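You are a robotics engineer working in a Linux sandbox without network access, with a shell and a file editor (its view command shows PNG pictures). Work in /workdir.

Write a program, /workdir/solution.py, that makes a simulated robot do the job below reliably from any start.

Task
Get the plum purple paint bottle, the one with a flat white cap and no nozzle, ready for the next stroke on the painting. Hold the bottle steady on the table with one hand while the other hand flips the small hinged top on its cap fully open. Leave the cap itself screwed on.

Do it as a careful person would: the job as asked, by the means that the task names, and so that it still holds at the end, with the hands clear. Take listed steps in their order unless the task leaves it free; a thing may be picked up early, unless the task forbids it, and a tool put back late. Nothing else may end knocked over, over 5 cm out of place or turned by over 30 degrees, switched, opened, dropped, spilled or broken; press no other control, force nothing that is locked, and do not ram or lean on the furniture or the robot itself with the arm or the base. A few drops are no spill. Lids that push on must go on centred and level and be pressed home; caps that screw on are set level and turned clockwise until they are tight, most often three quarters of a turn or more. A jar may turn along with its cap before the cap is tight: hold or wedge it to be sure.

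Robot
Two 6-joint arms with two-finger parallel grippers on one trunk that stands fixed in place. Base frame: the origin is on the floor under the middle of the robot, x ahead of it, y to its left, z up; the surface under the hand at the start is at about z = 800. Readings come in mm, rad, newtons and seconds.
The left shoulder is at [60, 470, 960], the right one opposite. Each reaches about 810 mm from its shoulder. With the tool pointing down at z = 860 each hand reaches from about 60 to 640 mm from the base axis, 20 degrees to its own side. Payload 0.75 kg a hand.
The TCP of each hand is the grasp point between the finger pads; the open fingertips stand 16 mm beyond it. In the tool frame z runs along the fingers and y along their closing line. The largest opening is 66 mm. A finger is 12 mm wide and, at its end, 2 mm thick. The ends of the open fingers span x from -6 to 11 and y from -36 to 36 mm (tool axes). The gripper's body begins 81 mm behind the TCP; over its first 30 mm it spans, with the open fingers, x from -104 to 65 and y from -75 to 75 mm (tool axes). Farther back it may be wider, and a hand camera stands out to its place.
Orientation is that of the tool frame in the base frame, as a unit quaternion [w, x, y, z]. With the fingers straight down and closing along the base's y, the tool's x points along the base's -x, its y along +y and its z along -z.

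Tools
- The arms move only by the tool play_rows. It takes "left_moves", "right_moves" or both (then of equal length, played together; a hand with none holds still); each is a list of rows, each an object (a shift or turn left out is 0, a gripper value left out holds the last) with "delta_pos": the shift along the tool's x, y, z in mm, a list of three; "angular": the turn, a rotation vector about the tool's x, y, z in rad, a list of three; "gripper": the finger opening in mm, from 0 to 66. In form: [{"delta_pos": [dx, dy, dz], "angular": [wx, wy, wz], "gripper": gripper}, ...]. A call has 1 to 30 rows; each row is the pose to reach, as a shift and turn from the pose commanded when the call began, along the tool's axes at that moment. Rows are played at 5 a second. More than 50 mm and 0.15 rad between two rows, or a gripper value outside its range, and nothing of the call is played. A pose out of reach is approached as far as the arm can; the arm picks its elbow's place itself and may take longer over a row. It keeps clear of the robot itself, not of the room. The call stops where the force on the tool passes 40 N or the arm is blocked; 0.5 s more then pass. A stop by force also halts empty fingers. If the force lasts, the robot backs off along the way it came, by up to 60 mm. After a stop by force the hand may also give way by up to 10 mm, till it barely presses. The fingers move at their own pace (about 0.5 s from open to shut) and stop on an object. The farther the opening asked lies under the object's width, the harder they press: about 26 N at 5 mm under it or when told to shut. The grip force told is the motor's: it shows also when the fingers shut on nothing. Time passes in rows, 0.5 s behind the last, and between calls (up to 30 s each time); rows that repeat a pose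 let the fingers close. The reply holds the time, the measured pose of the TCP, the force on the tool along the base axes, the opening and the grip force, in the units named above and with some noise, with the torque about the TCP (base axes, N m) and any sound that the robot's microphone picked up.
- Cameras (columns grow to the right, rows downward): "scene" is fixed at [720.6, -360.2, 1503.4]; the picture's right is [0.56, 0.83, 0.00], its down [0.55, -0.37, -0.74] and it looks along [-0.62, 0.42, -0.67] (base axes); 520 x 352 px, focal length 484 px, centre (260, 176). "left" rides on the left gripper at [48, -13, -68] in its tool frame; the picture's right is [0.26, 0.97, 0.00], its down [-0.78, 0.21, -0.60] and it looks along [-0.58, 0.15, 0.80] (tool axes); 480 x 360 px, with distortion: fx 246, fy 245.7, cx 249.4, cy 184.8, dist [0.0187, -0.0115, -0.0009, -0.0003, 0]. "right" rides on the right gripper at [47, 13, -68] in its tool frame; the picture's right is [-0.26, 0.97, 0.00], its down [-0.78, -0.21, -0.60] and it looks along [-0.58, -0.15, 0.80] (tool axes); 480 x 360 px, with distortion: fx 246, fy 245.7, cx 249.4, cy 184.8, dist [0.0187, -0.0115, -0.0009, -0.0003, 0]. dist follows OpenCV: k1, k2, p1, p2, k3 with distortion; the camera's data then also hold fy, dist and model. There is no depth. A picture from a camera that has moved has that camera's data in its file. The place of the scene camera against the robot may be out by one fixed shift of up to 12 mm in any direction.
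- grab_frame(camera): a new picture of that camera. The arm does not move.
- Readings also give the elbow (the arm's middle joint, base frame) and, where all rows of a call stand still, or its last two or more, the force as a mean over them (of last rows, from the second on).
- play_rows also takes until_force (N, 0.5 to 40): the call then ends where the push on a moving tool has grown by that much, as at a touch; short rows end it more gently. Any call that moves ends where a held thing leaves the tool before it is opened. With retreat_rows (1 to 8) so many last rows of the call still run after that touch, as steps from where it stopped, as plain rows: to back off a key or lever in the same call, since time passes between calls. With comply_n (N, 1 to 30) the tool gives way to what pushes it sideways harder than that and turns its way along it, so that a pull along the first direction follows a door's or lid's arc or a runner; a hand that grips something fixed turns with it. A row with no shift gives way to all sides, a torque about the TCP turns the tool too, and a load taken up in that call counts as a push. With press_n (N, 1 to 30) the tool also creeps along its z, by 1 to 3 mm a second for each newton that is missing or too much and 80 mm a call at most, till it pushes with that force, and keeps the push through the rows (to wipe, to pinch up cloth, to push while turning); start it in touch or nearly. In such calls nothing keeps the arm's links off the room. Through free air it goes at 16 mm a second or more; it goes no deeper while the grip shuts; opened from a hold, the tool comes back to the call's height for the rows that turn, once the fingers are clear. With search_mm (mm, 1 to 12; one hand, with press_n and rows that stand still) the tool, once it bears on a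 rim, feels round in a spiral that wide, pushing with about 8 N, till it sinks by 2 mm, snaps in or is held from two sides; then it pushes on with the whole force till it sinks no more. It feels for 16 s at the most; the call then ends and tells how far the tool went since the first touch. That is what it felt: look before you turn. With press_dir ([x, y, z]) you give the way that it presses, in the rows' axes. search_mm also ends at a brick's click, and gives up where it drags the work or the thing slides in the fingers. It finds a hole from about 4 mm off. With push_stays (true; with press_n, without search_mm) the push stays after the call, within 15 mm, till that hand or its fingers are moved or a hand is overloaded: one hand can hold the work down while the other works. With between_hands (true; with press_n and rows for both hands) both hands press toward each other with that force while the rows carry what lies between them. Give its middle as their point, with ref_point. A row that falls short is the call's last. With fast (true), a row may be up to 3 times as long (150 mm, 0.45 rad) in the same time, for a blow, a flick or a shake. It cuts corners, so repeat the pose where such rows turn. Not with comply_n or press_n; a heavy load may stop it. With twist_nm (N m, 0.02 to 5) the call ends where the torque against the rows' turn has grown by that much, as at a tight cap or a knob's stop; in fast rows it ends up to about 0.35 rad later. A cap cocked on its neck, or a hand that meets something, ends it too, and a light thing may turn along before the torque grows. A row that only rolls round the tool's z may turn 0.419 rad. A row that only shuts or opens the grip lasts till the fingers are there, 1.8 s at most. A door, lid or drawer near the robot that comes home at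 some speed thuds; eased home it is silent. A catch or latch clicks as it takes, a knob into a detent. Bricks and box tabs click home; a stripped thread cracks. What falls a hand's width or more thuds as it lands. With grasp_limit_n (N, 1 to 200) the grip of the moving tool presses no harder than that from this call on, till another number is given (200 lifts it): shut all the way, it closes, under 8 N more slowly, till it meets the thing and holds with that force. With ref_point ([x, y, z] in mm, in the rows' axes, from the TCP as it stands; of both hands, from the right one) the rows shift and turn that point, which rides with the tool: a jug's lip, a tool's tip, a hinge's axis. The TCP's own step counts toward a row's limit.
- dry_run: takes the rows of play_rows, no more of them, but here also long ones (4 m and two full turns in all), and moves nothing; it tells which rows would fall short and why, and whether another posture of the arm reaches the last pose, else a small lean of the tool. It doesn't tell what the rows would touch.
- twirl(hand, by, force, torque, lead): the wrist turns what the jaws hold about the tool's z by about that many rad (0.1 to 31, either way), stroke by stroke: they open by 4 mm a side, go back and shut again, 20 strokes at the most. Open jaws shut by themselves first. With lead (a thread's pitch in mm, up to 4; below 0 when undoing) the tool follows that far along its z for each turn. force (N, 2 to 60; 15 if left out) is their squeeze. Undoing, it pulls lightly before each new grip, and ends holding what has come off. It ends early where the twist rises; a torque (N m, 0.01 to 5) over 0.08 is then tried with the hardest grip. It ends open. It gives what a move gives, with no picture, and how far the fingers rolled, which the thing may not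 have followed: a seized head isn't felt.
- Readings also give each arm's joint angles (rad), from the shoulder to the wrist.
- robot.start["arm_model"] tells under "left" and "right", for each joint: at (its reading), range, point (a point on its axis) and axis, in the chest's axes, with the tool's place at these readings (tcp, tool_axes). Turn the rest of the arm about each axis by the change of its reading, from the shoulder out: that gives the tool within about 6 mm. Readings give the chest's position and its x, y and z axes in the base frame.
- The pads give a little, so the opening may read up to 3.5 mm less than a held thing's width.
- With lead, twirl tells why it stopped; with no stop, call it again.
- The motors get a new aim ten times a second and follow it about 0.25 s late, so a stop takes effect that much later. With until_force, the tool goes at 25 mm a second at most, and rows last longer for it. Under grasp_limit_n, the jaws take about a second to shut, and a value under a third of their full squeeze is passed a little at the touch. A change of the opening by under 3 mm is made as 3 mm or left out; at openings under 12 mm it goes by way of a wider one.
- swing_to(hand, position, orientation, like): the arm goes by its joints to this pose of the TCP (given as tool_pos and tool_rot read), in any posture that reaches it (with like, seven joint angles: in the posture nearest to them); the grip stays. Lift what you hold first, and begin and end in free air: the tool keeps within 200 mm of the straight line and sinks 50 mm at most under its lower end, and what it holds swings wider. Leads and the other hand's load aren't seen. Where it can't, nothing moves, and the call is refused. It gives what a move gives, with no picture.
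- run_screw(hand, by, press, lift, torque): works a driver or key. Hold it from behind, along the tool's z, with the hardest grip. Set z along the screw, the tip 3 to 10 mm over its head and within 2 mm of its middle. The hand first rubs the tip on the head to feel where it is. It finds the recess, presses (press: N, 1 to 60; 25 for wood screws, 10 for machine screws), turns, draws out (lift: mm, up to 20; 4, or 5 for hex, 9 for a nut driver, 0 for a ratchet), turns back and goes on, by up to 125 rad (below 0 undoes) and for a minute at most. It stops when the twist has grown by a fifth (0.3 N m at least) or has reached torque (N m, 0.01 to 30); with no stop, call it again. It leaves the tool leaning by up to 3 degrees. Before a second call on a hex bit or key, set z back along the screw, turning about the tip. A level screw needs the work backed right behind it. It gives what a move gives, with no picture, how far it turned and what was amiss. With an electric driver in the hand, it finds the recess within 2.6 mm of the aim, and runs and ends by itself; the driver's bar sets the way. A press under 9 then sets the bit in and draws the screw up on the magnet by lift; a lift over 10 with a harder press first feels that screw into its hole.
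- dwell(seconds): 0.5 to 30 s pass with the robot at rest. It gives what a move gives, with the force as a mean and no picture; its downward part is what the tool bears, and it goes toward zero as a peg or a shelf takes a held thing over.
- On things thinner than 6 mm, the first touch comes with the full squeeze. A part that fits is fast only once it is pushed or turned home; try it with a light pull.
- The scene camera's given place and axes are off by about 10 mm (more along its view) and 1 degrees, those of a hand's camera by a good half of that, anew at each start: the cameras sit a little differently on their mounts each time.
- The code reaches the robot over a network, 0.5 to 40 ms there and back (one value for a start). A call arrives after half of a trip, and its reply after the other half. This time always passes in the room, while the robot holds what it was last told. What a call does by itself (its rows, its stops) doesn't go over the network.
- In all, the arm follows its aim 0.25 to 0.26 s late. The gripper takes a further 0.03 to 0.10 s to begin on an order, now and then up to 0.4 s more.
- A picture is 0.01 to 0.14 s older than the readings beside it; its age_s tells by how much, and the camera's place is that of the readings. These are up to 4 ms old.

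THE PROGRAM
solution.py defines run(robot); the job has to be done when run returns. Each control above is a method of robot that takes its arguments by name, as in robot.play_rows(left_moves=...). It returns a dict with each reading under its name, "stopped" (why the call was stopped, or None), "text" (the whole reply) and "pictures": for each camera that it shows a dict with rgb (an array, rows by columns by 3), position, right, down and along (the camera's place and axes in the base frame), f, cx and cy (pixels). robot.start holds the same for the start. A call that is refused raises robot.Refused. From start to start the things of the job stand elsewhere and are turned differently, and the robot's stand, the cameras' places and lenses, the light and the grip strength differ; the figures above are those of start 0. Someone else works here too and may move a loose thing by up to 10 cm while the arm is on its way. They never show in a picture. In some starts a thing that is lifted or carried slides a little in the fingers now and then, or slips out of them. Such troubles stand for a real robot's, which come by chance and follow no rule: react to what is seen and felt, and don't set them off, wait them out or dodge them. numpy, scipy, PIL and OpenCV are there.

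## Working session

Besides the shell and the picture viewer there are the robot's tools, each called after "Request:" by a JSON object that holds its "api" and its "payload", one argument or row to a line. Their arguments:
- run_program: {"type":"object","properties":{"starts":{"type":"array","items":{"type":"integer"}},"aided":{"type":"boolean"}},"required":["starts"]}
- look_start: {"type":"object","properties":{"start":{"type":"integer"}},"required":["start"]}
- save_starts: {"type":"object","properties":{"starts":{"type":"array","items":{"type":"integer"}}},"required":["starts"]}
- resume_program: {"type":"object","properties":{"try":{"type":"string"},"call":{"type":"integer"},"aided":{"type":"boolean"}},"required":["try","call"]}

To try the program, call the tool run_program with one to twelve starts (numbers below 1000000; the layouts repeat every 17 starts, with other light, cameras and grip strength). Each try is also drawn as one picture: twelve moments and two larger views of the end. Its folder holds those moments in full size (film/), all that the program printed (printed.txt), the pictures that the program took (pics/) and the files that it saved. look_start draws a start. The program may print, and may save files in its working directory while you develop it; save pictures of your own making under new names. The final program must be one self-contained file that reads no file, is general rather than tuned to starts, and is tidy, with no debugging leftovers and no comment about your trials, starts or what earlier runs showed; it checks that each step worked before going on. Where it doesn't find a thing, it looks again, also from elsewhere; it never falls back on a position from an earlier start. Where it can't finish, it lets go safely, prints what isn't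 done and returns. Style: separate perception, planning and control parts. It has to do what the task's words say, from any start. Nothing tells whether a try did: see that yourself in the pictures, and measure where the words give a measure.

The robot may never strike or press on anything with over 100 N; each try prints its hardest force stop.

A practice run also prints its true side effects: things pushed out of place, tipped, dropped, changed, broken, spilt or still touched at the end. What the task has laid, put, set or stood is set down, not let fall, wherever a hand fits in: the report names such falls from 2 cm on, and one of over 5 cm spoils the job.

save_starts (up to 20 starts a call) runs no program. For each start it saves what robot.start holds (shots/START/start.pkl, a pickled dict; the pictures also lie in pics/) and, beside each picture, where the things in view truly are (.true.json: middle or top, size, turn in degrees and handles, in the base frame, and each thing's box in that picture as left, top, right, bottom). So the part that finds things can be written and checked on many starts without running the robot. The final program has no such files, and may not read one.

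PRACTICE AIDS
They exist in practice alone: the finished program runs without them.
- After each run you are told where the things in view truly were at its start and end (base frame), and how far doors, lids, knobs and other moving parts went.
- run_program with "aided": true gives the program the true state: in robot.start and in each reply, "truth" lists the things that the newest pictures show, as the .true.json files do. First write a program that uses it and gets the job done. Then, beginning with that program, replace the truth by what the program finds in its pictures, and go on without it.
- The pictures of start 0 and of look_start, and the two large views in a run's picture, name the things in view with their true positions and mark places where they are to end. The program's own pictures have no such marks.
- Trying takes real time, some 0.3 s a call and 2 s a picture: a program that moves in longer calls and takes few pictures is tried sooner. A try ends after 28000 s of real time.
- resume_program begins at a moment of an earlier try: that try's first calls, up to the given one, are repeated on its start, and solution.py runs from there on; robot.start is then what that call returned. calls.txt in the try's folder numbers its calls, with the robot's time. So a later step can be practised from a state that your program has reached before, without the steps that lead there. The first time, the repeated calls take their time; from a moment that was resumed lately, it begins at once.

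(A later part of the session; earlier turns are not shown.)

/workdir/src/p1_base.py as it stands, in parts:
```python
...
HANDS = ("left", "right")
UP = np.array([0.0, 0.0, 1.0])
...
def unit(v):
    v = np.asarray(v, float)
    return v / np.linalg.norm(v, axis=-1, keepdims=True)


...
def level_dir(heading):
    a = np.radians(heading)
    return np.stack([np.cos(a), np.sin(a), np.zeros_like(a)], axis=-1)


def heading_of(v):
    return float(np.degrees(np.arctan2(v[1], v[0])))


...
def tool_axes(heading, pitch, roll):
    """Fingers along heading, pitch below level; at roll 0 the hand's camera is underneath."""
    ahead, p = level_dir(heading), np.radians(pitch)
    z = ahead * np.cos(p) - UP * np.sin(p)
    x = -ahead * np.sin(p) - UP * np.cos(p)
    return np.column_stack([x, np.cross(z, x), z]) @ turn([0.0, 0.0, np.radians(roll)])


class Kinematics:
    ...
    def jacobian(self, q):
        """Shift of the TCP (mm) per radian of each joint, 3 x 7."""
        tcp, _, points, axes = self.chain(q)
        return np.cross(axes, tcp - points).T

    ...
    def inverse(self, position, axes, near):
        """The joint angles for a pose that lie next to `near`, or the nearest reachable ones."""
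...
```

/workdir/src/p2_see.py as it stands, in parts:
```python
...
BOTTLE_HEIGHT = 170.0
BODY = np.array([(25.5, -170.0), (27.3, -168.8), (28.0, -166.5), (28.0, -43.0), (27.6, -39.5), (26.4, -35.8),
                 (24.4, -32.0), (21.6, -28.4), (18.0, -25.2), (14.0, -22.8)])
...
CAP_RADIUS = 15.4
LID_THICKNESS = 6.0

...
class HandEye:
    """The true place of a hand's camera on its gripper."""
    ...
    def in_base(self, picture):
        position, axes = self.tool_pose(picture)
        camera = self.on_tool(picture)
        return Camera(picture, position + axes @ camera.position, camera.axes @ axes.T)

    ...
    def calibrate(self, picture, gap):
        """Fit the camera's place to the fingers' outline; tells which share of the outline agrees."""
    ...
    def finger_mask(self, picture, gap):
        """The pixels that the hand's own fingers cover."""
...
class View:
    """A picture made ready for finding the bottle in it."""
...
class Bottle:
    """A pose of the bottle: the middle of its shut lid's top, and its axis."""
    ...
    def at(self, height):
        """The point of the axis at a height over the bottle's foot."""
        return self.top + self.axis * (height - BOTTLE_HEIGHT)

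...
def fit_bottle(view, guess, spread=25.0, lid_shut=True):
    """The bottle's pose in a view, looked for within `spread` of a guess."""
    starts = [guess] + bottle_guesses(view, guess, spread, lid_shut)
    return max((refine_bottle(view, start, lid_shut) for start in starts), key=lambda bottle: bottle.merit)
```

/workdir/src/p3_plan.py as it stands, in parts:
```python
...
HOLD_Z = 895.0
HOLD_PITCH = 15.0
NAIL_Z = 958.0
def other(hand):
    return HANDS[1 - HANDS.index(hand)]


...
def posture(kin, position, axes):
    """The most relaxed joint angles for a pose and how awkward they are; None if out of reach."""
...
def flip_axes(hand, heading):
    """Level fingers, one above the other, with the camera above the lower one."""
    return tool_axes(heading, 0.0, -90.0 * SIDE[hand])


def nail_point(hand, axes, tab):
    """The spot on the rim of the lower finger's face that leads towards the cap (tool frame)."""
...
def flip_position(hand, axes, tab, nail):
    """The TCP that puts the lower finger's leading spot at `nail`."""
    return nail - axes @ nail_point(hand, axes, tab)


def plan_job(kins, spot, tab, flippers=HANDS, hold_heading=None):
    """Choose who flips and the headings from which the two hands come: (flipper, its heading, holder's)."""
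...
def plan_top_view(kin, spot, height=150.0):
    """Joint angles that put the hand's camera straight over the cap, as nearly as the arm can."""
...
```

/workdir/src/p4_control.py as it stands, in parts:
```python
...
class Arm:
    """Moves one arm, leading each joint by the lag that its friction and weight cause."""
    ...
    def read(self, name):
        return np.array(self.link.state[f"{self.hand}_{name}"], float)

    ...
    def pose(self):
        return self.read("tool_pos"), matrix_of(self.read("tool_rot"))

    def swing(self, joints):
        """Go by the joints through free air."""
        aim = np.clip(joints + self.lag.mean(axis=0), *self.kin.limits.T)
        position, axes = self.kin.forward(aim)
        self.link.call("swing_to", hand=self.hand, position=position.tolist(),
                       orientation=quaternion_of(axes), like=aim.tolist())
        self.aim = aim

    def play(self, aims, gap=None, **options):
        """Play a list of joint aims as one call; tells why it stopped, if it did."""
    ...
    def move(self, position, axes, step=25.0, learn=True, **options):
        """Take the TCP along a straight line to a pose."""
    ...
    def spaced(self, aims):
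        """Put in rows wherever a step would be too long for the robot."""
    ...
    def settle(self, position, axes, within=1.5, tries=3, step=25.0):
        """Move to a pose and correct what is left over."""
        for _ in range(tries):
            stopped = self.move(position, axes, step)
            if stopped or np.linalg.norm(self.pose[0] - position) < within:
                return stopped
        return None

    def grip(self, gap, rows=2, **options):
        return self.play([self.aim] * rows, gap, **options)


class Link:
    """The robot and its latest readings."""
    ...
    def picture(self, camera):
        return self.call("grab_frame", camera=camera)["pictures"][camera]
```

```bash
cd /workdir; python3 - <<'E'
import re
s=open('src/p2_see.py').read()
a=s.index('BODY = np.array');b=s.index('LID_THICKNESS =')
s=s[:a]+'''BODY = np.array([(25.5, -170.0), (27.3, -168.8), (28.0, -166.5), (28.0, -43.0), (27.6, -38.4), (26.5, -34.4),
                 (24.8, -30.9), (22.6, -27.8), (20.0, -25.3), (17.3, -23.5), (14.8, -22.4)])
CAP = np.array([(15.15, -21.0), (15.55, -20.6), (15.55, -2.2), (14.9, -0.67), (13.35, 0.0)])
CAP_RADIUS = 15.55
'''+s[b:]
open('src/p2_see.py','w').write(s)
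E
cat > dev/dbg.py <<'E'

import pickle
np.set_printoptions(precision=1,suppress=True,linewidth=220)
LOG=[];NOTES=[]
_call=Link.call
def _logged(self,name,**a):
    r=_call(self,name,**a); LOG.append((name,a,r)); return r
Link.call=_logged
def note(*a): NOTES.append(f'{len(LOG)} '+' '.join(str(np.round(x,2)) if isinstance(x,(float,np.floating)) else str(x) for x in a))
def savelog(robot):
    pickle.dump((robot.start,LOG),open('log.pkl','wb')); open('notes.txt','w').write('\n'.join(NOTES)+'\n')
def truth(r,name):
    t=[t for t in r.get('truth',[]) if t['name']==name]
    return t[0] if t else None
def rep(a,tag='',target=None):
    r=a.link.state;h=a.hand
    extra=[l for l in r['text'].split('\n') if not l.startswith(('left','right','chest','clock'))]
    note(tag,h[0],np.array(r[h+'_tool_pos']),'err',None if target is None else a.pose[0]-target,'F',r[h+'_ft_force'],'gap',r[h+'_finger_gap'],r[h+'_grip_force'],'lag',((a.aim-a.joints)*1000).round().astype(int),r['stopped'] or '',extra or '')
def tr():
    r=LOG[-1][2];lid=truth(r,'plum flip top');b=truth(r,'plum paint bottle');c=truth(r,'plum bottle cap')
    note('   TRUE lid',lid and lid['now'],b and (b['centre'],b['yaw'],b['tilt']),c and (c['centre'],c['yaw']))
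E
cat > dev/e4.py <<'E'
def run(robot):
    link=Link(robot);arms={h:Arm(link,h) for h in HANDS};eyes={h:HandEye(h) for h in HANDS}
    for h in HANDS: eyes[h].calibrate(robot.start['pictures'][h],66)
    def look(h,guess,spread=30,shut=True):
        pic=link.picture(h);v=View(eyes[h].in_base(pic),eyes[h].finger_mask(pic,float(arms[h].read('finger_gap'))))
        b=fit_bottle(v,guess,spread,shut);note('see',h,b.top,np.degrees(b.axis[:2]),b.cap_share,b.body_share);tr();return b
    try:
        lid=truth(robot.start,'plum flip top'); c=np.array(lid['centre']);tab=heading_of(np.array(lid['handles'][0])-c)
        base=np.r_[c[:2],0]
        _,f,fa,ha,_,_=plan_job({h:a.kin for h,a in arms.items()},c,tab)
        F,H=arms[f],arms[other(f)]
        note(f,fa,ha,tab)
        Rh=tool_axes(ha,HOLD_PITCH,0)
        H.swing(posture(H.kin,base+UP*1050-level_dir(ha)*170,Rh)[0])
        F.swing(plan_top_view(F.kin,c)[1])
        b=Bottle(c+UP*3)
        for back in (130,65):
            p=b.at(HOLD_Z-800)-level_dir(ha)*back
            H.settle(p,Rh,2,2);rep(H,'hold',p)
            b=look(H.hand,b)
        z=Rh[:,2];y=unit(np.cross(b.axis,z));Rh=np.column_stack([np.cross(y,z),y,z])
        for back in (50,25,-2):
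            p=b.at(HOLD_Z-800)-level_dir(ha)*back
            H.settle(p,Rh,1.5,3,12);rep(H,'hold',p)
        look(H.hand,b)
        H.grip(0,6,grasp_limit_n=20);rep(H,'grip')
        link.picture(H.hand);tr()
        J=H.kin.jacobian(H.joints)/1000
        for k in (1,2):
            H.play([H.aim+J.T@[0,0,-5]/np.array([80,160,1,200,20,60,20])]*2);rep(H,'press')
            link.picture('scene');tr()
        b=look(f,Bottle(c+UP*3))
        Rf=flip_axes(f,fa);out=level_dir(tab)
        p=flip_position(f,Rf,tab,b.top+out*20+UP*50)-level_dir(fa)*50
        F.swing(posture(F.kin,p,Rf)[0]);rep(F,'swing',p)
        p=flip_position(f,Rf,tab,b.top+out*20+UP*0)-level_dir(fa)*50
        F.settle(p,Rf,3,2);rep(F,'pre',p);b=look(f,b)
        for r,back in ((24,12),(22,0)):
            p=flip_position(f,Rf,tab,b.at(NAIL_Z-800)+out*r)-level_dir(fa)*back
            F.settle(p,Rf,1.5,3);rep(F,'pre',p);b=look(f,b,8)
        def nail(b):
            p,R=F.pose;d=p+R@nail_point(f,Rf,tab)-b.top;return np.array([d@out,d@np.cross(UP,out),d[2]])
        note('nail',nail(b))
        p=flip_position(f,Rf,tab,b.at(NAIL_Z-800)+out*12)
        F.move(p,Rf,4,learn=False);rep(F,'in',p);b2=look(f,b,8);note('nail',nail(b2))
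        for dz in (6,12,18,24,32,40,50):
            goal=F.kin.inverse(p+UP*dz,Rf,F.joints);way=(goal>F.kin.inverse(p+UP*(dz-5),Rf,F.joints)).astype(int)
            F.play(F.spaced([goal+F.lag[way,np.arange(7)]]));rep(F,'up',p+UP*dz);rep(H,'  holder');note('nail',nail(b));link.picture(f);tr()
        link.picture('scene')
    finally:
        savelog(robot)
E
cat > dev/build.sh <<'E'
cd /workdir; cat src/p1_base.py src/p2_see.py src/p3_plan.py src/p4_control.py dev/dbg.py $1 > solution.py
E
sh dev/build.sh dev/e4.py
```

```text
(no output)
```

Request:
{"api": "run_program", "payload": {
  "starts": [0],
  "aided": true
}}

```text
start 0: the program ran to its end; ended at 40 s after 49 calls; force stops 0; side effects: bottle plum is still touched; picture: runs/006_start0/film.png
truly, at the start (base frame, mm): plum paint bottle middle [435.0, -69.0, 880.0], turned -51.0 degrees; plum flip top middle [435.0, -69.0, 967.0], turned to -0.0 degrees (shut 0.0, open 130.0); plum bottle cap middle [435.0, -69.0, 956.0], turned -51.0 degrees
truly, at the end (base frame, mm): plum paint bottle middle [431.0, -66.0, 881.0], turned -52.0 degrees; plum flip top middle [432.0, -63.0, 973.0], turned to 23.8 degrees (shut 0.0, open 130.0); plum bottle cap middle [430.0, -65.0, 957.0], turned -52.0 degrees; canvas riser middle [726.0, 124.0, 830.0], turned -90.0 degrees; sky blue cup lid middle [631.0, 284.0, 894.0], turned -90.0 degrees; sky blue paint cup middle [631.0, 284.0, 847.0], turned -90.0 degrees; long painted canvas middle [852.0, -155.0, 878.0], turned -90.0 degrees
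truly, parts that move: plum flip top turns from 0 (shut) to 130 (open) degrees: -0 at the start, -0 to 23.8 on the way, 23.8 at the end
```

```bash
cd /workdir; cat runs/006_start0/notes.txt
```

```text
0 right 46.93 -65.17 -141.84
4 hold l [380.  49. 894.] err [-0.4  0.  -1. ] F [-7.7, 9.9, 5.6] gap 66.0 0.0 lag [  2  -3   0 -16  -2   3   0]  
5 see left [422.  -72.8 969.8] [-5.  4.] 0.98 0.74
5    TRUE lid -0.0 ([435.0, -69.0, 880.0], -51.0, 0) ([435.0, -69.0, 956.0], -51.0)
6 hold l [402.  -18.7 895.6] err [0.8 0.4 0.3] F [-7.4, 11.6, 4.7] gap 66.0 0.0 lag [  3   0   0 -15   2  -3  -1]  
7 see left [425.7 -74.9 969.7] [-3.   0.2] 0.99 0.8
7    TRUE lid -0.0 ([435.0, -69.0, 880.0], -51.0, 0) ([435.0, -69.0, 956.0], -51.0)
8 hold l [409.3 -29.4 893.7] err [ 0.7  0.4 -1.1] F [-8.6, 11.3, 6.1] gap 66.0 0.1 lag [  5  -1   0 -13   3  -6  -8]  
11 hold l [418.6 -52.9 892.4] err [-0.5 -0.4 -2.4] F [7.2, -6.8, -5.9] gap 66.0 0.1 lag [  2 -44   0   3   3 -10  -2]  
14 hold l [430.7 -77.4 891.2] err [ 0.3 -0.4 -3.6] F [6.0, -8.5, -6.0] gap 66.0 0.1 lag [  2 -53   0  12   3 -13  -3]  
15 see left [427.8 -75.9 971.1] [-2.4 -1.2] 0.2 0.84
15    TRUE lid -0.0 ([435.0, -69.0, 880.0], -51.0, 0) ([435.0, -69.0, 956.0], -51.0)
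16 grip l [430.2 -77.5 892. ] err None F [7.2, -7.7, -1.6] gap 52.0 18.2 lag [  3 -53   0  11  10  -7  -4]  
17    TRUE lid -0.0 ([433.0, -70.0, 881.0], -51.0, 0) ([433.0, -70.0, 957.0], -51.0)
18 press l [430.1 -76.9 891.6] err None F [8.8, -8.3, 0.0] gap 52.0 18.0 lag [  2 -30   0  18  -7   4  -1]  
19    TRUE lid -0.0 ([433.0, -69.0, 880.0], -51.0, 0) ([433.0, -69.0, 957.0], -51.0)
20 press l [428.2 -75.5 892. ] err None F [9.8, -14.5, 6.5] gap 52.0 18.1 lag [ 3 -2  0 19 -1 19 -2]  
21    TRUE lid -0.0 ([431.0, -67.0, 881.0], -51.0, 1) ([430.0, -66.0, 957.0], -51.0)
22 see right [428.  -64.3 968.8] [ 0.8 -1.7] 0.88 0.7
22    TRUE lid -0.0 ([431.0, -67.0, 881.0], -51.0, 1) ([430.0, -66.0, 957.0], -51.0)
23 swing r [ 369.7 -122.9 1048. ] err [ 2.4  2.  -3.8] F [10.7, 10.5, -4.8] gap 66.0 0.0 lag [ -1 -36   0   3  -7  -3   2]  
25 pre r [ 366.6 -124.1 1001.5] err [-0.7  0.8 -0.3] F [-1.2, 1.7, 7.6] gap 66.0 0.1 lag [-3 -4  0  2  1 -8 -3]  
26 see right [424.2 -62.9 972. ] [ 0.9 -0.4] 0.99 0.44
26    TRUE lid -0.0 ([431.0, -67.0, 881.0], -51.0, 1) ([430.0, -66.0, 957.0], -51.0)
28 pre r [386.8 -97.7 992.1] err [ 0.8  0.4 -0.9] F [-6.6, -10.5, 2.4] gap 66.0 0.2 lag [  8   1   0 -12  12  -5  -8]  
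29 see right [425.2 -63.3 971.5] [ 0.6 -0.6] 0.98 0.43
29    TRUE lid -0.0 ([431.0, -67.0, 881.0], -51.0, 1) ([430.0, -66.0, 957.0], -51.0)
31 pre r [398.1 -88.7 991.9] err [ 1.3 -0.2 -0.6] F [-7.3, -7.4, 4.5] gap 66.0 0.0 lag [ -3  -1   0 -12  -7 -13  -4]  
32 see right [425.4 -63.2 971.2] [ 0.5 -0.7] 0.99 0.45
32    TRUE lid -0.0 ([431.0, -67.0, 881.0], -51.0, 1) ([430.0, -66.0, 957.0], -51.0)
32 nail [ 21.4   0.8 -12.3]
33 in r [403.6 -82.5 990.4] err [-1.3 -0.3 -1.8] F [-10.3, -9.6, 4.8] gap 65.8 0.1 lag [ -6   3   0 -19  -4  -2   7]  
34 see right [426.9 -62.1 971.7] [1.4 0. ] 0.99 0.41
34    TRUE lid -0.0 ([431.0, -66.0, 881.0], -51.0, 1) ([431.0, -64.0, 957.0], -51.0)
34 nail [ 15.4  -0.7 -14.4]
35 up r [404.2 -83.2 996.9] err [-0.7 -1.  -1.3] F [0.9, 1.3, -12.7] gap 66.0 0.0 lag [ -8 -35   0 -19  -6  -1   2]  
35   holder l [428.4 -74.1 891.7] err None F [4.7, -5.1, 8.0] gap 52.0 17.5 lag [  5   1   0  15   7  16 -11]  
35 nail [13.5  0.2 -7.4]
36    TRUE lid -0.0 ([431.0, -66.0, 881.0], -52.0, 1) ([431.0, -64.0, 957.0], -52.0)
37 up r [ 403.9  -83.  1002.7] err [-1.  -0.8 -1.5] F [0.4, -1.3, -13.5] gap 66.0 0.0 lag [  2 -35   0 -19  -4  -1   0]  
37   holder l [428.2 -74.2 891.6] err None F [2.8, -3.0, 7.5] gap 52.0 17.9 lag [  5   1   0  15   6  16 -10]  
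37 nail [13.6 -0.2 -1.6]
38    TRUE lid 1.6 ([431.0, -66.0, 881.0], -52.0, 1) ([431.0, -64.0, 957.0], -52.0)
39 up r [ 403.4  -82.2 1010. ] err [-1.5 -0.  -0.2] F [0.4, -1.5, -11.3] gap 66.0 0.1 lag [  1 -35   0 -18  -2   2  -1]  
39   holder l [428.1 -74.2 891.5] err None F [3.4, -3.5, 7.7] gap 52.0 17.5 lag [ 4  1  0 15  2 14 -6]  
39 nail [13.3 -1.2  5.8]
40    TRUE lid 15.6 ([431.0, -66.0, 881.0], -52.0, 1) ([430.0, -64.0, 957.0], -52.0)
41 up r [ 402.9  -82.  1016.2] err [-2.   0.2  0. ] F [-1.3, -0.3, -11.8] gap 66.0 0.0 lag [  2 -34   0 -19   3   4  -4]  
41   holder l [428.  -74.2 891.5] err None F [4.8, -3.9, 7.0] gap 52.0 17.6 lag [ 4  1  0 14  2 15 -5]  
41 nail [13.6 -1.7 12. ]
42    TRUE lid 23.8 ([431.0, -66.0, 881.0], -52.0, 1) ([430.0, -65.0, 957.0], -52.0)
43 up r [ 403.5  -80.8 1023.7] err [-1.4  1.4 -0.5] F [-0.2, -1.9, -10.2] gap 66.0 0.0 lag [  1 -39   0 -14   1   4  -3]  
43   holder l [428.  -74.2 891.5] err None F [4.3, -3.1, 7.8] gap 52.0 17.5 lag [ 4  1  0 14  2 15 -5]  
43 nail [12.4 -2.3 19.5]
44    TRUE lid 23.8 ([431.0, -66.0, 881.0], -52.0, 1) ([430.0, -65.0, 957.0], -52.0)
45 up r [ 403.5  -80.7 1032.5] err [-1.4  1.5  0.3] F [0.9, -2.2, -11.1] gap 66.0 0.0 lag [  0 -37   0 -13   1   1  -2]  
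45   holder l [427.9 -74.1 891.6] err None F [4.1, -2.7, 7.8] gap 52.0 18.2 lag [ 4  2  0 14  1 15 -5]  
45 nail [12.3 -2.3 28.3]
46    TRUE lid 23.8 ([431.0, -66.0, 881.0], -52.0, 1) ([430.0, -65.0, 957.0], -52.0)
47 up r [ 403.5  -79.9 1041.3] err [-1.4  2.3 -0.9] F [2.0, -1.5, -11.2] gap 66.0 0.1 lag [ -1 -41   0 -12  -2   4   0]  
47   holder l [427.9 -74.1 891.6] err None F [3.1, -4.0, 7.7] gap 52.0 17.7 lag [ 4  2  0 14  1 15 -5]  
47 nail [11.8 -3.  37.1]
48    TRUE lid 23.8 ([431.0, -66.0, 881.0], -52.0, 1) ([430.0, -65.0, 957.0], -52.0)
```

```bash
cd /workdir && ls -la . src dev && cat src/p1_base.py src/p2_see.py
```

```text
.:
total 68
drwxr-xr-x  8 agent agent  4096 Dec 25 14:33 .
drwxr-xr-x 22 root  root   4096 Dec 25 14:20 ..
drwxr-xr-x  2 agent agent  4096 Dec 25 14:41 dev
drwxr-xr-x  2 agent agent  4096 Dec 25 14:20 pics
drwxr-xr-x 12 agent agent  4096 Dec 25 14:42 runs
drwxr-xr-x 19 agent agent  4096 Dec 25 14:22 shots
-rw-r--r--  1 agent agent 36583 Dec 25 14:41 solution.py
drwxr-xr-x  2 agent agent  4096 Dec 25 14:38 src
drwxr-xr-x  3 agent agent  4096 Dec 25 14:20 start0

dev:
total 17648
drwxr-xr-x 2 agent agent    4096 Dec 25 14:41 .
drwxr-xr-x 8 agent agent    4096 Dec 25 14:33 ..
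-rw-r--r-- 1 agent agent 4023863 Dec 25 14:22 all_left.png
-rw-r--r-- 1 agent agent 3946193 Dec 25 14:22 all_right.png
-rw-r--r-- 1 agent agent 4507308 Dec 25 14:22 all_scene.png
-rw-r--r-- 1 agent agent     969 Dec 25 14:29 an2.py
-rw-r--r-- 1 agent agent     107 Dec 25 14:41 build.sh
-rw-r--r-- 1 agent agent    1209 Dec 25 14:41 dbg.py
-rw-r--r-- 1 agent agent    1290 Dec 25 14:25 e1.py
-rw-r--r-- 1 agent agent     928 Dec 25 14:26 e2.py
-rw-r--r-- 1 agent agent    1319 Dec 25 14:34 e3.py
-rw-r--r-- 1 agent agent    2775 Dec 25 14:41 e4.py
-rw-r--r-- 1 agent agent    1327 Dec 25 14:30 fing.py
-rw-r--r-- 1 agent agent    3340 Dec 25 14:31 fing2.py
-rw-r--r-- 1 agent agent     880 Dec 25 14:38 fit1.py
-rw-r--r-- 1 agent agent    4509 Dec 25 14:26 lib0.py
-rw-r--r-- 1 agent agent     966 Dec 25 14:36 lm.py
-rw-r--r-- 1 agent agent    1628 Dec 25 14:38 load.py
-rw-r--r-- 1 agent agent 3562457 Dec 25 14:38 m.png
-rw-r--r-- 1 agent agent     576 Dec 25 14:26 mont.py
-rw-r--r-- 1 agent agent     669 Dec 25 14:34 plan_t.py
-rw-r--r-- 1 agent agent    1847 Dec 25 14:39 prof.py
-rw-r--r-- 1 agent agent    1120 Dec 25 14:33 reach.py
-rw-r--r-- 1 agent agent     866 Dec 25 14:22 truths.py
-rw-r--r-- 1 agent agent 1929224 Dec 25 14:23 z.png
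-rw-r--r-- 1 agent agent     585 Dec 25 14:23 zoom.py

src:
total 52
drwxr-xr-x 2 agent agent  4096 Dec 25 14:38 .
drwxr-xr-x 8 agent agent  4096 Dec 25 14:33 ..
-rw-r--r-- 1 agent agent  5439 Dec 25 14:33 p1_base.py
-rw-r--r-- 1 agent agent 17223 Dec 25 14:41 p2_see.py
-rw-r--r-- 1 agent agent  5118 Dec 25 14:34 p3_plan.py
-rw-r--r-- 1 agent agent  4819 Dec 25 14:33 p4_control.py
"""Hold the plum paint bottle with one hand and flip its hinged top open with the other.

Units are mm, N and rad, except headings, pitches, rolls and lid angles, which are in degrees.
"""
import cv2
import numpy as np
from scipy.ndimage import gaussian_filter, map_coordinates
from scipy.optimize import least_squares
from scipy.spatial.transform import Rotation

HANDS = ("left", "right")
UP = np.array([0.0, 0.0, 1.0])
TABLE_Z = 800.0
OPEN_GAP = 66.0


# ======================================================================================
# Geometry
# ======================================================================================

def unit(v):
    v = np.asarray(v, float)
    return v / np.linalg.norm(v, axis=-1, keepdims=True)


def wrap(degrees):
    return (degrees + 180.0) % 360.0 - 180.0


def level_dir(heading):
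    a = np.radians(heading)
    return np.stack([np.cos(a), np.sin(a), np.zeros_like(a)], axis=-1)


def heading_of(v):
    return float(np.degrees(np.arctan2(v[1], v[0])))


def turn(rotvec):
    return cv2.Rodrigues(np.asarray(rotvec, float))[0]


def rotvec_of(matrix):
    return Rotation.from_matrix(matrix).as_rotvec()


def matrix_of(quaternion):
    return Rotation.from_quat(np.roll(quaternion, -1)).as_matrix()


def quaternion_of(matrix):
    return np.roll(Rotation.from_matrix(matrix).as_quat(), 1).tolist()


def tool_axes(heading, pitch, roll):
    """Fingers along heading, pitch below level; at roll 0 the hand's camera is underneath."""
    ahead, p = level_dir(heading), np.radians(pitch)
    z = ahead * np.cos(p) - UP * np.sin(p)
    x = -ahead * np.sin(p) - UP * np.cos(p)
    return np.column_stack([x, np.cross(z, x), z]) @ turn([0.0, 0.0, np.radians(roll)])


class Kinematics:
    """One arm: waist, shoulder, (unused), elbow and a spherical wrist."""

    def __init__(self, model, chest_position, chest_axes):
        chest = np.array(chest_axes, float)
        self.limits = np.array(model["range"], float)
        self.points = chest_position + np.array(model["point"]) @ chest
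        self.axes = np.array(model["axis"]) @ chest
        self.axes /= np.maximum(np.linalg.norm(self.axes, axis=1, keepdims=True), 1e-9)
        self.tcp = chest_position + np.array(model["tcp"]) @ chest
        self.tool = Rotation.from_matrix((np.array(model["tool_axes"]) @ chest).T).as_matrix()
        self.tcp, self.tool, self.points, self.axes = self.chain(-np.array(model["at"]))
        self.shoulder = self.points[1]

    def chain(self, q):
        """TCP, tool axes, joint points and joint axes at the joint angles q."""
        rot, shift, points, axes = np.eye(3), np.zeros(3), [], []
        for point, axis, angle in zip(self.points, self.axes, q):
            points.append(rot @ point + shift)
            axes.append(rot @ axis)
            rot = rot @ turn(axis * angle)
            shift = points[-1] - rot @ point
        return rot @ self.tcp + shift, rot @ self.tool, np.array(points), np.array(axes)

    def forward(self, q):
        return self.chain(q)[:2]

    def jacobian(self, q):
        """Shift of the TCP (mm) per radian of each joint, 3 x 7."""
        tcp, _, points, axes = self.chain(q)
        return np.cross(axes, tcp - points).T

    def solutions(self, position, axes, margin=0.0):
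        """Joint angles for a pose that keep the margin (rad) from every joint's end."""
        upper, fore = self.points[3] - self.shoulder, self.points[5] - self.points[3]
        wrist = position + axes @ self.tool.T @ (self.points[5] - self.tcp) - self.shoulder
        a, b, d = np.linalg.norm(upper), np.linalg.norm(fore), np.linalg.norm(wrist)
        if d >= a + b:
            return []
        slope = np.arctan2(np.hypot(wrist[0], wrist[1]), wrist[2])
        waist = np.arctan2(wrist[1], wrist[0]) * self.axes[0, 2]
        shoulder = slope - np.arccos((a * a + d * d - b * b) / (2 * a * d)) - np.arctan2(upper[0], upper[2])
        elbow = (slope + np.arccos((b * b + d * d - a * a) / (2 * b * d))
                 - np.arctan2(fore[0], fore[2]) - shoulder)
        arm = turn(self.axes[0] * waist) @ turn(self.axes[1] * (shoulder + elbow))
        basis = np.column_stack([np.cross(self.axes[5], self.axes[4]), self.axes[5], self.axes[4]])
        m = basis.T @ arm.T @ axes @ self.tool.T @ basis
        found = []
        for s in (1.0, -1.0):
            q = np.array([waist, shoulder, 0.0, elbow, np.arctan2(s * m[1, 2], s * m[0, 2]),
                          s * np.arctan2(np.hypot(m[0, 2], m[1, 2]), m[2, 2]),
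                          np.arctan2(s * m[2, 1], -s * m[2, 0])])
            room = np.minimum(q - self.limits[:, 0], self.limits[:, 1] - q)
            if np.delete(room, 2).min() >= margin:
                found.append(q)
        return found

    def inverse(self, position, axes, near):
        """The joint angles for a pose that lie next to `near`, or the nearest reachable ones."""
        q = np.array(near, float)
        for _ in range(60):
            tcp, tool, points, joint_axes = self.chain(q)
            error = np.r_[position - tcp, 200.0 * rotvec_of(axes @ tool.T)]
            if np.linalg.norm(error) < 0.02:
                break
            jac = np.vstack([np.cross(joint_axes, tcp - points).T, 200.0 * joint_axes.T])
            step = jac.T @ np.linalg.solve(jac @ jac.T + 100.0 * np.eye(6), error)
            q = np.clip(q + step * min(1.0, 0.3 / np.abs(step).max()), *self.limits.T)
        return q


# ======================================================================================
# Perception
# ======================================================================================

# The bottle, as (radius, height) with the height counted from the top of the shut lid.
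BOTTLE_HEIGHT = 170.0
BODY = np.array([(25.5, -170.0), (27.3, -168.8), (28.0, -166.5), (28.0, -43.0), (27.6, -38.4), (26.5, -34.4),
                 (24.8, -30.9), (22.6, -27.8), (20.0, -25.3), (17.3, -23.5), (14.8, -22.4)])
CAP = np.array([(15.15, -21.0), (15.55, -20.6), (15.55, -2.2), (14.9, -0.67), (13.35, 0.0)])
CAP_RADIUS = 15.55
LID_THICKNESS = 6.0

# Where each hand's camera nominally sits in its tool frame: place, then rows right, down, along.
MOUNTS = {"left": (np.array([47.5, -12.65, -68.0]),
                   np.array([[0.256, 0.967, 0.0], [-0.776, 0.2055, -0.597], [-0.577, 0.153, 0.8025]])),
          "right": (np.array([47.5, 12.65, -68.0]),
                    np.array([[-0.256, 0.967, 0.0], [-0.776, -0.2055, -0.597], [-0.577, -0.153, 0.8025]]))}


class Camera:
    """A lens at a place; the rows of `axes` are the picture's right, down and viewing direction."""

    def __init__(self, picture, position, axes):
        self.picture, self.position, self.axes = picture, position, axes
        self.focal = np.array([picture["f"], picture.get("fy", picture["f"])])
        self.centre = np.array([picture["cx"], picture["cy"]])
        self.size = np.array(picture["rgb"].shape[1::-1])
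        self.dist = picture.get("dist", np.zeros(5))

    def project(self, points):
        local = (points - self.position) @ self.axes.T
        depth = np.maximum(local[..., 2], 5.0)
        x, y = np.clip(local[..., 0] / depth, -1.8, 1.8), np.clip(local[..., 1] / depth, -1.8, 1.8)
        k1, k2, p1, p2, k3 = self.dist
        r2 = x * x + y * y
        gain = 1 + r2 * (k1 + r2 * (k2 + r2 * k3))
        return np.stack([x * gain + 2 * p1 * x * y + p2 * (r2 + 2 * x * x),
                         y * gain + p1 * (r2 + 2 * y * y) + 2 * p2 * x * y], axis=-1) * self.focal + self.centre

    def ray(self, pixel):
        return unit(np.r_[(np.asarray(pixel) - self.centre) / self.focal, 1.0] @ self.axes)

    def shows(self, pixels, border=3):
        return np.all((pixels > border) & (pixels < self.size - 1 - border), axis=-1)


def given_camera(picture):
    axes = np.array([picture["right"], picture["down"], picture["along"]])
    return Camera(picture, np.array(picture["position"], float), Rotation.from_matrix(axes).as_matrix())


def sample(image, pixels):
    return map_coordinates(image, [pixels[..., 1], pixels[..., 0]], order=1, mode="nearest")


def outward_normals(camera, points, outward):
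    """Pixels of outline points, and the outline's normals in the picture."""
    pixels = camera.project(points)
    along = camera.project(points + 0.2 * np.cross(outward, unit(points - camera.position))) - pixels
    normals = np.c_[along[:, 1], -along[:, 0]] / np.maximum(np.linalg.norm(along, axis=1), 1e-9)[:, None]
    flip = np.sum((camera.project(points + 0.2 * outward) - pixels) * normals, axis=1) < 0
    return pixels, np.where(flip[:, None], -normals, normals)


def strongest_edges(strength, pixels, normals, reach):
    """Along each normal, the pixel where strength(inner, outer) peaks, and that peak."""
    offsets = np.arange(-reach - 0.5, reach + 0.75, 0.5)
    line = pixels[:, None] + normals[:, None] * offsets[None, :, None]
    values = strength(line - 1.25 * normals[:, None], line + 1.25 * normals[:, None])
    k = (values * (1 - 0.4 * (offsets / reach) ** 2))[:, 1:-1].argmax(axis=1) + 1
    rows = np.arange(len(pixels))
    a, b, c = values[rows, k - 1], values[rows, k], values[rows, k + 1]
    fraction = np.clip(0.5 * (a - c) / np.minimum(a - 2 * b + c, -1e-6), -1, 1)
    return pixels + normals * (offsets[k] + 0.5 * fraction)[:, None], b


# ---- the hand's camera, measured against the fingers ---------------------------------

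def finger_outline(gap):
    """Points on the fingers' edges that a hand's camera sees against the room, with their outward ways."""
    points, outward = [], []
    for side in (-1.0, 1.0):
        near, far = np.array([6.5, side * gap / 2, 16.0]), np.array([-3.1, side * gap / 2, 16.0])
        inner, outer = np.array([-0.352, side * 0.094, -1.0]), np.array([0.206, side * 0.421, -1.0])
        edges = [(near + 0.2 * (far - near), near + 0.8 * (far - near), 10, (0.0, -side, 1.0)),
                 (far + 2 * inner, far + 45 * inner, 20, (-1.0, -side, 0.0)),
                 (near + [0, side * 2.35, 0] + 2 * outer, near + [0, side * 2.35, 0] + 30 * outer, 20, (1.0, side, 1.0))]
        for first, last, count, way in edges:
            points += list(np.linspace(first, last, count))
            across = np.cross(np.cross(last - first, way), last - first)
            outward += [(unit(last - first), unit(across))] * count
    return np.array(points), np.array(outward)


class HandEye:
    """The true place of a hand's camera on its gripper."""

    SPREAD = np.array([5.0, 5.0, 5.0, 0.006, 0.006, 0.006])

    def __init__(self, hand):
        self.place, axes = MOUNTS[hand]
        self.axes = Rotation.from_matrix(axes).as_matrix()
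        self.error = np.zeros(6)
        self.matches = []

    def on_tool(self, picture, error=None):
        error = self.error if error is None else error
        return Camera(picture, self.place + error[:3], self.axes @ turn(error[3:]).T)

    def tool_pose(self, picture):
        given = given_camera(picture)
        axes = given.axes.T @ self.axes
        return given.position - axes @ self.place, axes

    def in_base(self, picture):
        position, axes = self.tool_pose(picture)
        camera = self.on_tool(picture)
        return Camera(picture, position + axes @ camera.position, camera.axes @ axes.T)

    def outline(self, picture, gap, error=None):
        camera = self.on_tool(picture, error)
        points, ways = finger_outline(gap)
        pixels = camera.project(points)
        along = unit(camera.project(points + 0.2 * ways[:, 0]) - pixels)
        normals = np.c_[along[:, 1], -along[:, 0]]
        middles = camera.project(np.c_[np.full(len(points), 2.0), np.sign(points[:, 1]) * gap / 2, np.zeros(len(points))])
        return points, pixels, normals * np.sign(np.sum((pixels - middles) * normals, axis=1))[:, None]

    def calibrate(self, picture, gap):
        """Fit the camera's place to the fingers' outline; tells which share of the outline agrees."""
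        light = gaussian_filter(np.sqrt(picture["rgb"].mean(axis=2) + 4.0), 0.8)

        def rise(inner, outer):
            return sample(light, outer) - sample(light, inner)

        def merit(error):
            _, pixels, normals = self.outline(picture, gap, error)
            return np.clip(rise(pixels - 4 * normals, pixels + 4 * normals), -2.0, 2.5).mean()

        error = self.error
        if not self.matches:
            steps = np.arange(-16.0, 16.1, 2.0)
            grid = [np.r_[np.array([a, b, c]) @ self.axes, 0, 0, 0] for a in steps for b in steps for c in steps[::2]]
            error = max(grid, key=merit)
        for reach in (8, 4, 2) if not self.matches else (3, 2):
            points, pixels, normals = self.outline(picture, gap, error)
            targets, peaks = strongest_edges(rise, pixels, normals, reach)
            good = (peaks > 0.8) & self.on_tool(picture).shows(pixels)
            match = points[good], targets[good], normals[good]
            known = [np.vstack(parts) for parts in zip(match, *self.matches)]

            def misfit(e):
                off = np.sum((self.on_tool(picture, e).project(known[0]) - known[1]) * known[2], axis=1)
                return np.r_[off / (0.2 * reach), e / self.SPREAD]

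            error = least_squares(misfit, error, loss="cauchy", x_scale=self.SPREAD).x
        share = np.sum(np.abs(misfit(error)[:good.sum()]) < 2.0) / len(good)
        if share > 0.4:
            self.error = error
            self.matches.append(match)
        return share

    def finger_mask(self, picture, gap):
        """The pixels that the hand's own fingers cover."""
        camera, mask = self.on_tool(picture), np.zeros(picture["rgb"].shape[:2], np.uint8)
        for side in (-1.0, 1.0):
            corners = [(x + slope * back, side * (gap / 2 + y + flare * back), 16.0 - back) for back in (0, 20, 40, 52)
                       for x, slope, y, flare in ((6.5, 0.33, 0, 0.094), (-3.1, -0.352, 0, 0.094), (6.5, 0.206, 2.35, 0.421))]
            cv2.fillConvexPoly(mask, cv2.convexHull(camera.project(np.array(corners)).round().astype(np.int32)), 1)
        return cv2.dilate(mask, np.ones((7, 7), np.uint8))


# ---- the bottle ----------------------------------------------------------------------

class View:
    """A picture made ready for finding the bottle in it."""

    def __init__(self, camera, hidden=None):
        self.camera = camera
        rgb = camera.picture["rgb"].astype(np.float32)
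        self.hidden = np.zeros(rgb.shape[:2], np.uint8) if hidden is None else hidden
        red, green, blue = self.colour = np.sqrt(gaussian_filter(rgb, (0.7, 0.7, 0)) + 6.0).transpose(2, 0, 1)
        logs = 2 * np.log(self.colour)
        self.tint = gaussian_filter(0.5 * (logs[0] + logs[2]) - logs[1], 0.6)
        self.light = (red + green + blue) / 3
        self.white = 1.6 * self.colour.min(axis=0) - 0.6 * self.colour.max(axis=0)

    def shows(self, pixels):
        index = np.clip(pixels.round().astype(int), 0, self.camera.size - 1)
        return self.camera.shows(pixels) & (self.hidden[index[..., 1], index[..., 0]] == 0)

    def body_edge(self, inner, outer):
        """How much a step looks like the rim of the plum-tinted body."""
        tint = sample(self.tint, inner) - sample(self.tint, outer)
        light = sample(self.light, outer) - sample(self.light, inner)
        return 6.0 * tint + 0.5 * np.maximum(light, 0.0)

    def cap_edge(self, inner, outer):
        """How much a step looks like the rim of the white cap."""
        white = sample(self.white, inner) - sample(self.white, outer)
        return 0.6 * np.maximum(white, -0.3 * white)


def frame_about(axis):
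    x = unit(np.cross([0.0, 1.0, 0.0], axis))
    return np.column_stack([x, np.cross(axis, x), axis])


def lathe_outline(profile, eye, around, along):
    """Outline of a convex solid of revolution about z as seen from `eye`: points and outward ways."""
    distance, facing = np.hypot(eye[0], eye[1]), np.arctan2(eye[1], eye[0])
    closed = np.vstack([[0.0, profile[0, 1]], profile, [0.0, profile[-1, 1]]])
    steps = np.diff(closed, axis=0)
    ways = unit(np.c_[steps[:, 1], -steps[:, 0]])
    angles = np.arange(around) * 2 * np.pi / around
    flat_eye = np.c_[distance * np.cos(angles), np.full(around, eye[2])]
    seen = np.einsum("apk,pk->ap", flat_eye[:, None] - closed[None, :-1], ways) > 0
    a, p = np.nonzero(seen[:, 1:] != seen[:, :-1])
    sight = unit(flat_eye[a] - profile[p])
    normal = np.c_[sight[:, 1], -sight[:, 0]]
    normal *= np.sign(np.sum(normal * (ways[p] + ways[p + 1]), axis=1))[:, None]
    rows = [np.c_[angles[a], profile[p], normal]]
    for start, step, way in zip(profile[:-1], steps[1:-1], ways[1:-1]):
        count = int(round(np.linalg.norm(step) / along))
        for r, z in start + step * ((np.arange(count) + 0.5) / max(count, 1))[:, None]:
            cosine = (r - way[1] * (eye[2] - z) / way[0]) / max(distance, 1e-6)
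            if abs(cosine) < 1:
                rows.append([[s * np.arccos(cosine), r, z, *way] for s in (-1, 1)])
    angle, r, z, nr, nz = np.vstack(rows).T
    c, s = np.cos(angle + facing), np.sin(angle + facing)
    return np.c_[r * c, r * s, z], np.c_[nr * c, nr * s, nz]


def blocks(profile, eye, points):
    """Which points lie behind a solid of revolution about z."""
    path = points[:, None] + unit(eye - points)[:, None] * np.arange(1.5, 120.0, 1.5)[None, :, None]
    radius = np.interp(path[..., 2], profile[:, 1], profile[:, 0], left=-1.0, right=-1.0)
    return np.any(np.hypot(path[..., 0], path[..., 1]) < radius + 0.5, axis=1)


class Bottle:
    """A pose of the bottle: the middle of its shut lid's top, and its axis."""

    def __init__(self, top, axis=UP):
        self.top, self.axis = np.array(top, float), unit(axis)
        self.frame = frame_about(self.axis)
        self.body_share = self.cap_share = self.merit = 0.0

    def at(self, height):
        """The point of the axis at a height over the bottle's foot."""
        return self.top + self.axis * (height - BOTTLE_HEIGHT)

    def moved(self, change):
        return Bottle(self.top + change[:3], turn([change[3], change[4], 0.0]) @ self.axis)

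    def place(self, points):
        return self.top + points @ self.frame.T

    def outline(self, camera, lid_shut=True):
        """Outline points and their outward ways in the bottle's frame, and which of them are the cap's."""
        eye = (camera.position - self.top) @ self.frame
        body, body_ways = lathe_outline(BODY, eye, 48, 3.5)
        cap, cap_ways = lathe_outline(CAP if lid_shut else np.minimum(CAP, [99.0, -LID_THICKNESS])[:3], eye, 56, 1.7)
        clear = ~blocks(CAP, eye, body) & (np.hypot(body[:, 0], body[:, 1]) > CAP_RADIUS)
        free = ~blocks(BODY, eye, cap) & (lid_shut | (cap[:, 2] < -LID_THICKNESS - 0.5))
        return (np.vstack([body[clear], cap[free]]), np.vstack([body_ways[clear], cap_ways[free]]),
                np.arange(clear.sum() + free.sum()) >= clear.sum())


def outline_edges(view, is_cap):
    def strength(inner, outer):
        values = np.empty(inner.shape[:-1])
        values[is_cap] = view.cap_edge(inner[is_cap], outer[is_cap])
        values[~is_cap] = view.body_edge(inner[~is_cap], outer[~is_cap])
        return values
    return strength


def bottle_guesses(view, guess, spread, lid_shut, count=4):
    """Slide the expected outline over the picture at several distances; the best few poses."""
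    camera, found = view.camera, []
    anchor = guess.at(BOTTLE_HEIGHT - 20.0)
    distance = np.linalg.norm(anchor - camera.position)
    reach = int(min(90.0, spread * camera.focal[0] / distance))
    steps = np.arange(-reach, reach + 1, 2.5)
    shifts = np.stack(np.meshgrid(steps, steps), axis=-1).reshape(-1, 2)
    for scale in (0.88, 0.94, 1.0, 1.06, 1.13):
        bottle = Bottle(guess.top + (anchor - camera.position) * (scale - 1), guess.axis)
        points, ways, is_cap = (part[::2] for part in bottle.outline(camera, lid_shut))
        pixels, normals = outward_normals(camera, bottle.place(points), ways @ bottle.frame.T)
        spots = pixels[:, None] + shifts[None]
        values = outline_edges(view, is_cap)(spots - 2.5 * normals[:, None], spots + 2.5 * normals[:, None])
        values = np.where(view.shows(spots), np.clip(values, -0.3, 1.2), 0.25)
        weights = np.where(is_cap | (points[:, 2] > -70.0), 1.0, 0.4)
        merits = weights @ values / weights.sum()
        for _ in range(2):
            k = merits.argmax()
            centre = bottle.at(BOTTLE_HEIGHT - 20.0)
            pixel = camera.project(centre)
            shift = (camera.ray(pixel + shifts[k]) - camera.ray(pixel)) * np.linalg.norm(centre - camera.position)
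            found.append((merits[k], Bottle(bottle.top + shift, bottle.axis)))
            merits = np.where(np.linalg.norm(shifts - shifts[k], axis=1) < 9, -9.0, merits)
    return [bottle for _, bottle in sorted(found, key=lambda pair: -pair[0])[:count]]


def refine_bottle(view, bottle, lid_shut, reaches=(9, 6, 4, 2.5, 1.5)):
    """Pull the bottle's outline onto the picture's edges and rate how well it lies on them."""
    camera = view.camera
    for reach in reaches:
        points, ways, is_cap = bottle.outline(camera, lid_shut)
        pixels, normals = outward_normals(camera, bottle.place(points), ways @ bottle.frame.T)
        targets, peaks = strongest_edges(outline_edges(view, is_cap), pixels, normals, reach)
        shown = view.shows(pixels)
        weights = np.clip(peaks - 0.15, 0.0, 0.7) / 0.7 * shown
        start = bottle

        def offsets(change):
            return np.sum((camera.project(start.moved(change).place(points)) - targets) * normals, axis=1)

        def misfit(change):
            off = offsets(change) / (0.25 * reach)
            return np.r_[np.sign(off) * np.sqrt(weights * np.log1p(off * off)), change[:3] / 15.0,
                         start.moved(change).axis[:2] / 0.06]

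        change = least_squares(misfit, np.zeros(5), x_scale=[1, 1, 1, 0.01, 0.01], max_nfev=12).x
        bottle = start.moved(change)
    agrees = weights * (np.abs(offsets(change)) < 1.0)
    bottle.cap_share = agrees[is_cap].sum() / max((shown & is_cap).sum(), 25)
    bottle.body_share = agrees[~is_cap].sum() / max((shown & ~is_cap).sum(), 25)
    bottle.merit = 0.5 * (bottle.cap_share + bottle.body_share)
    return bottle


def fit_bottle(view, guess, spread=25.0, lid_shut=True):
    """The bottle's pose in a view, looked for within `spread` of a guess."""
    starts = [guess] + bottle_guesses(view, guess, spread, lid_shut)
    return max((refine_bottle(view, start, lid_shut) for start in starts), key=lambda bottle: bottle.merit)
```

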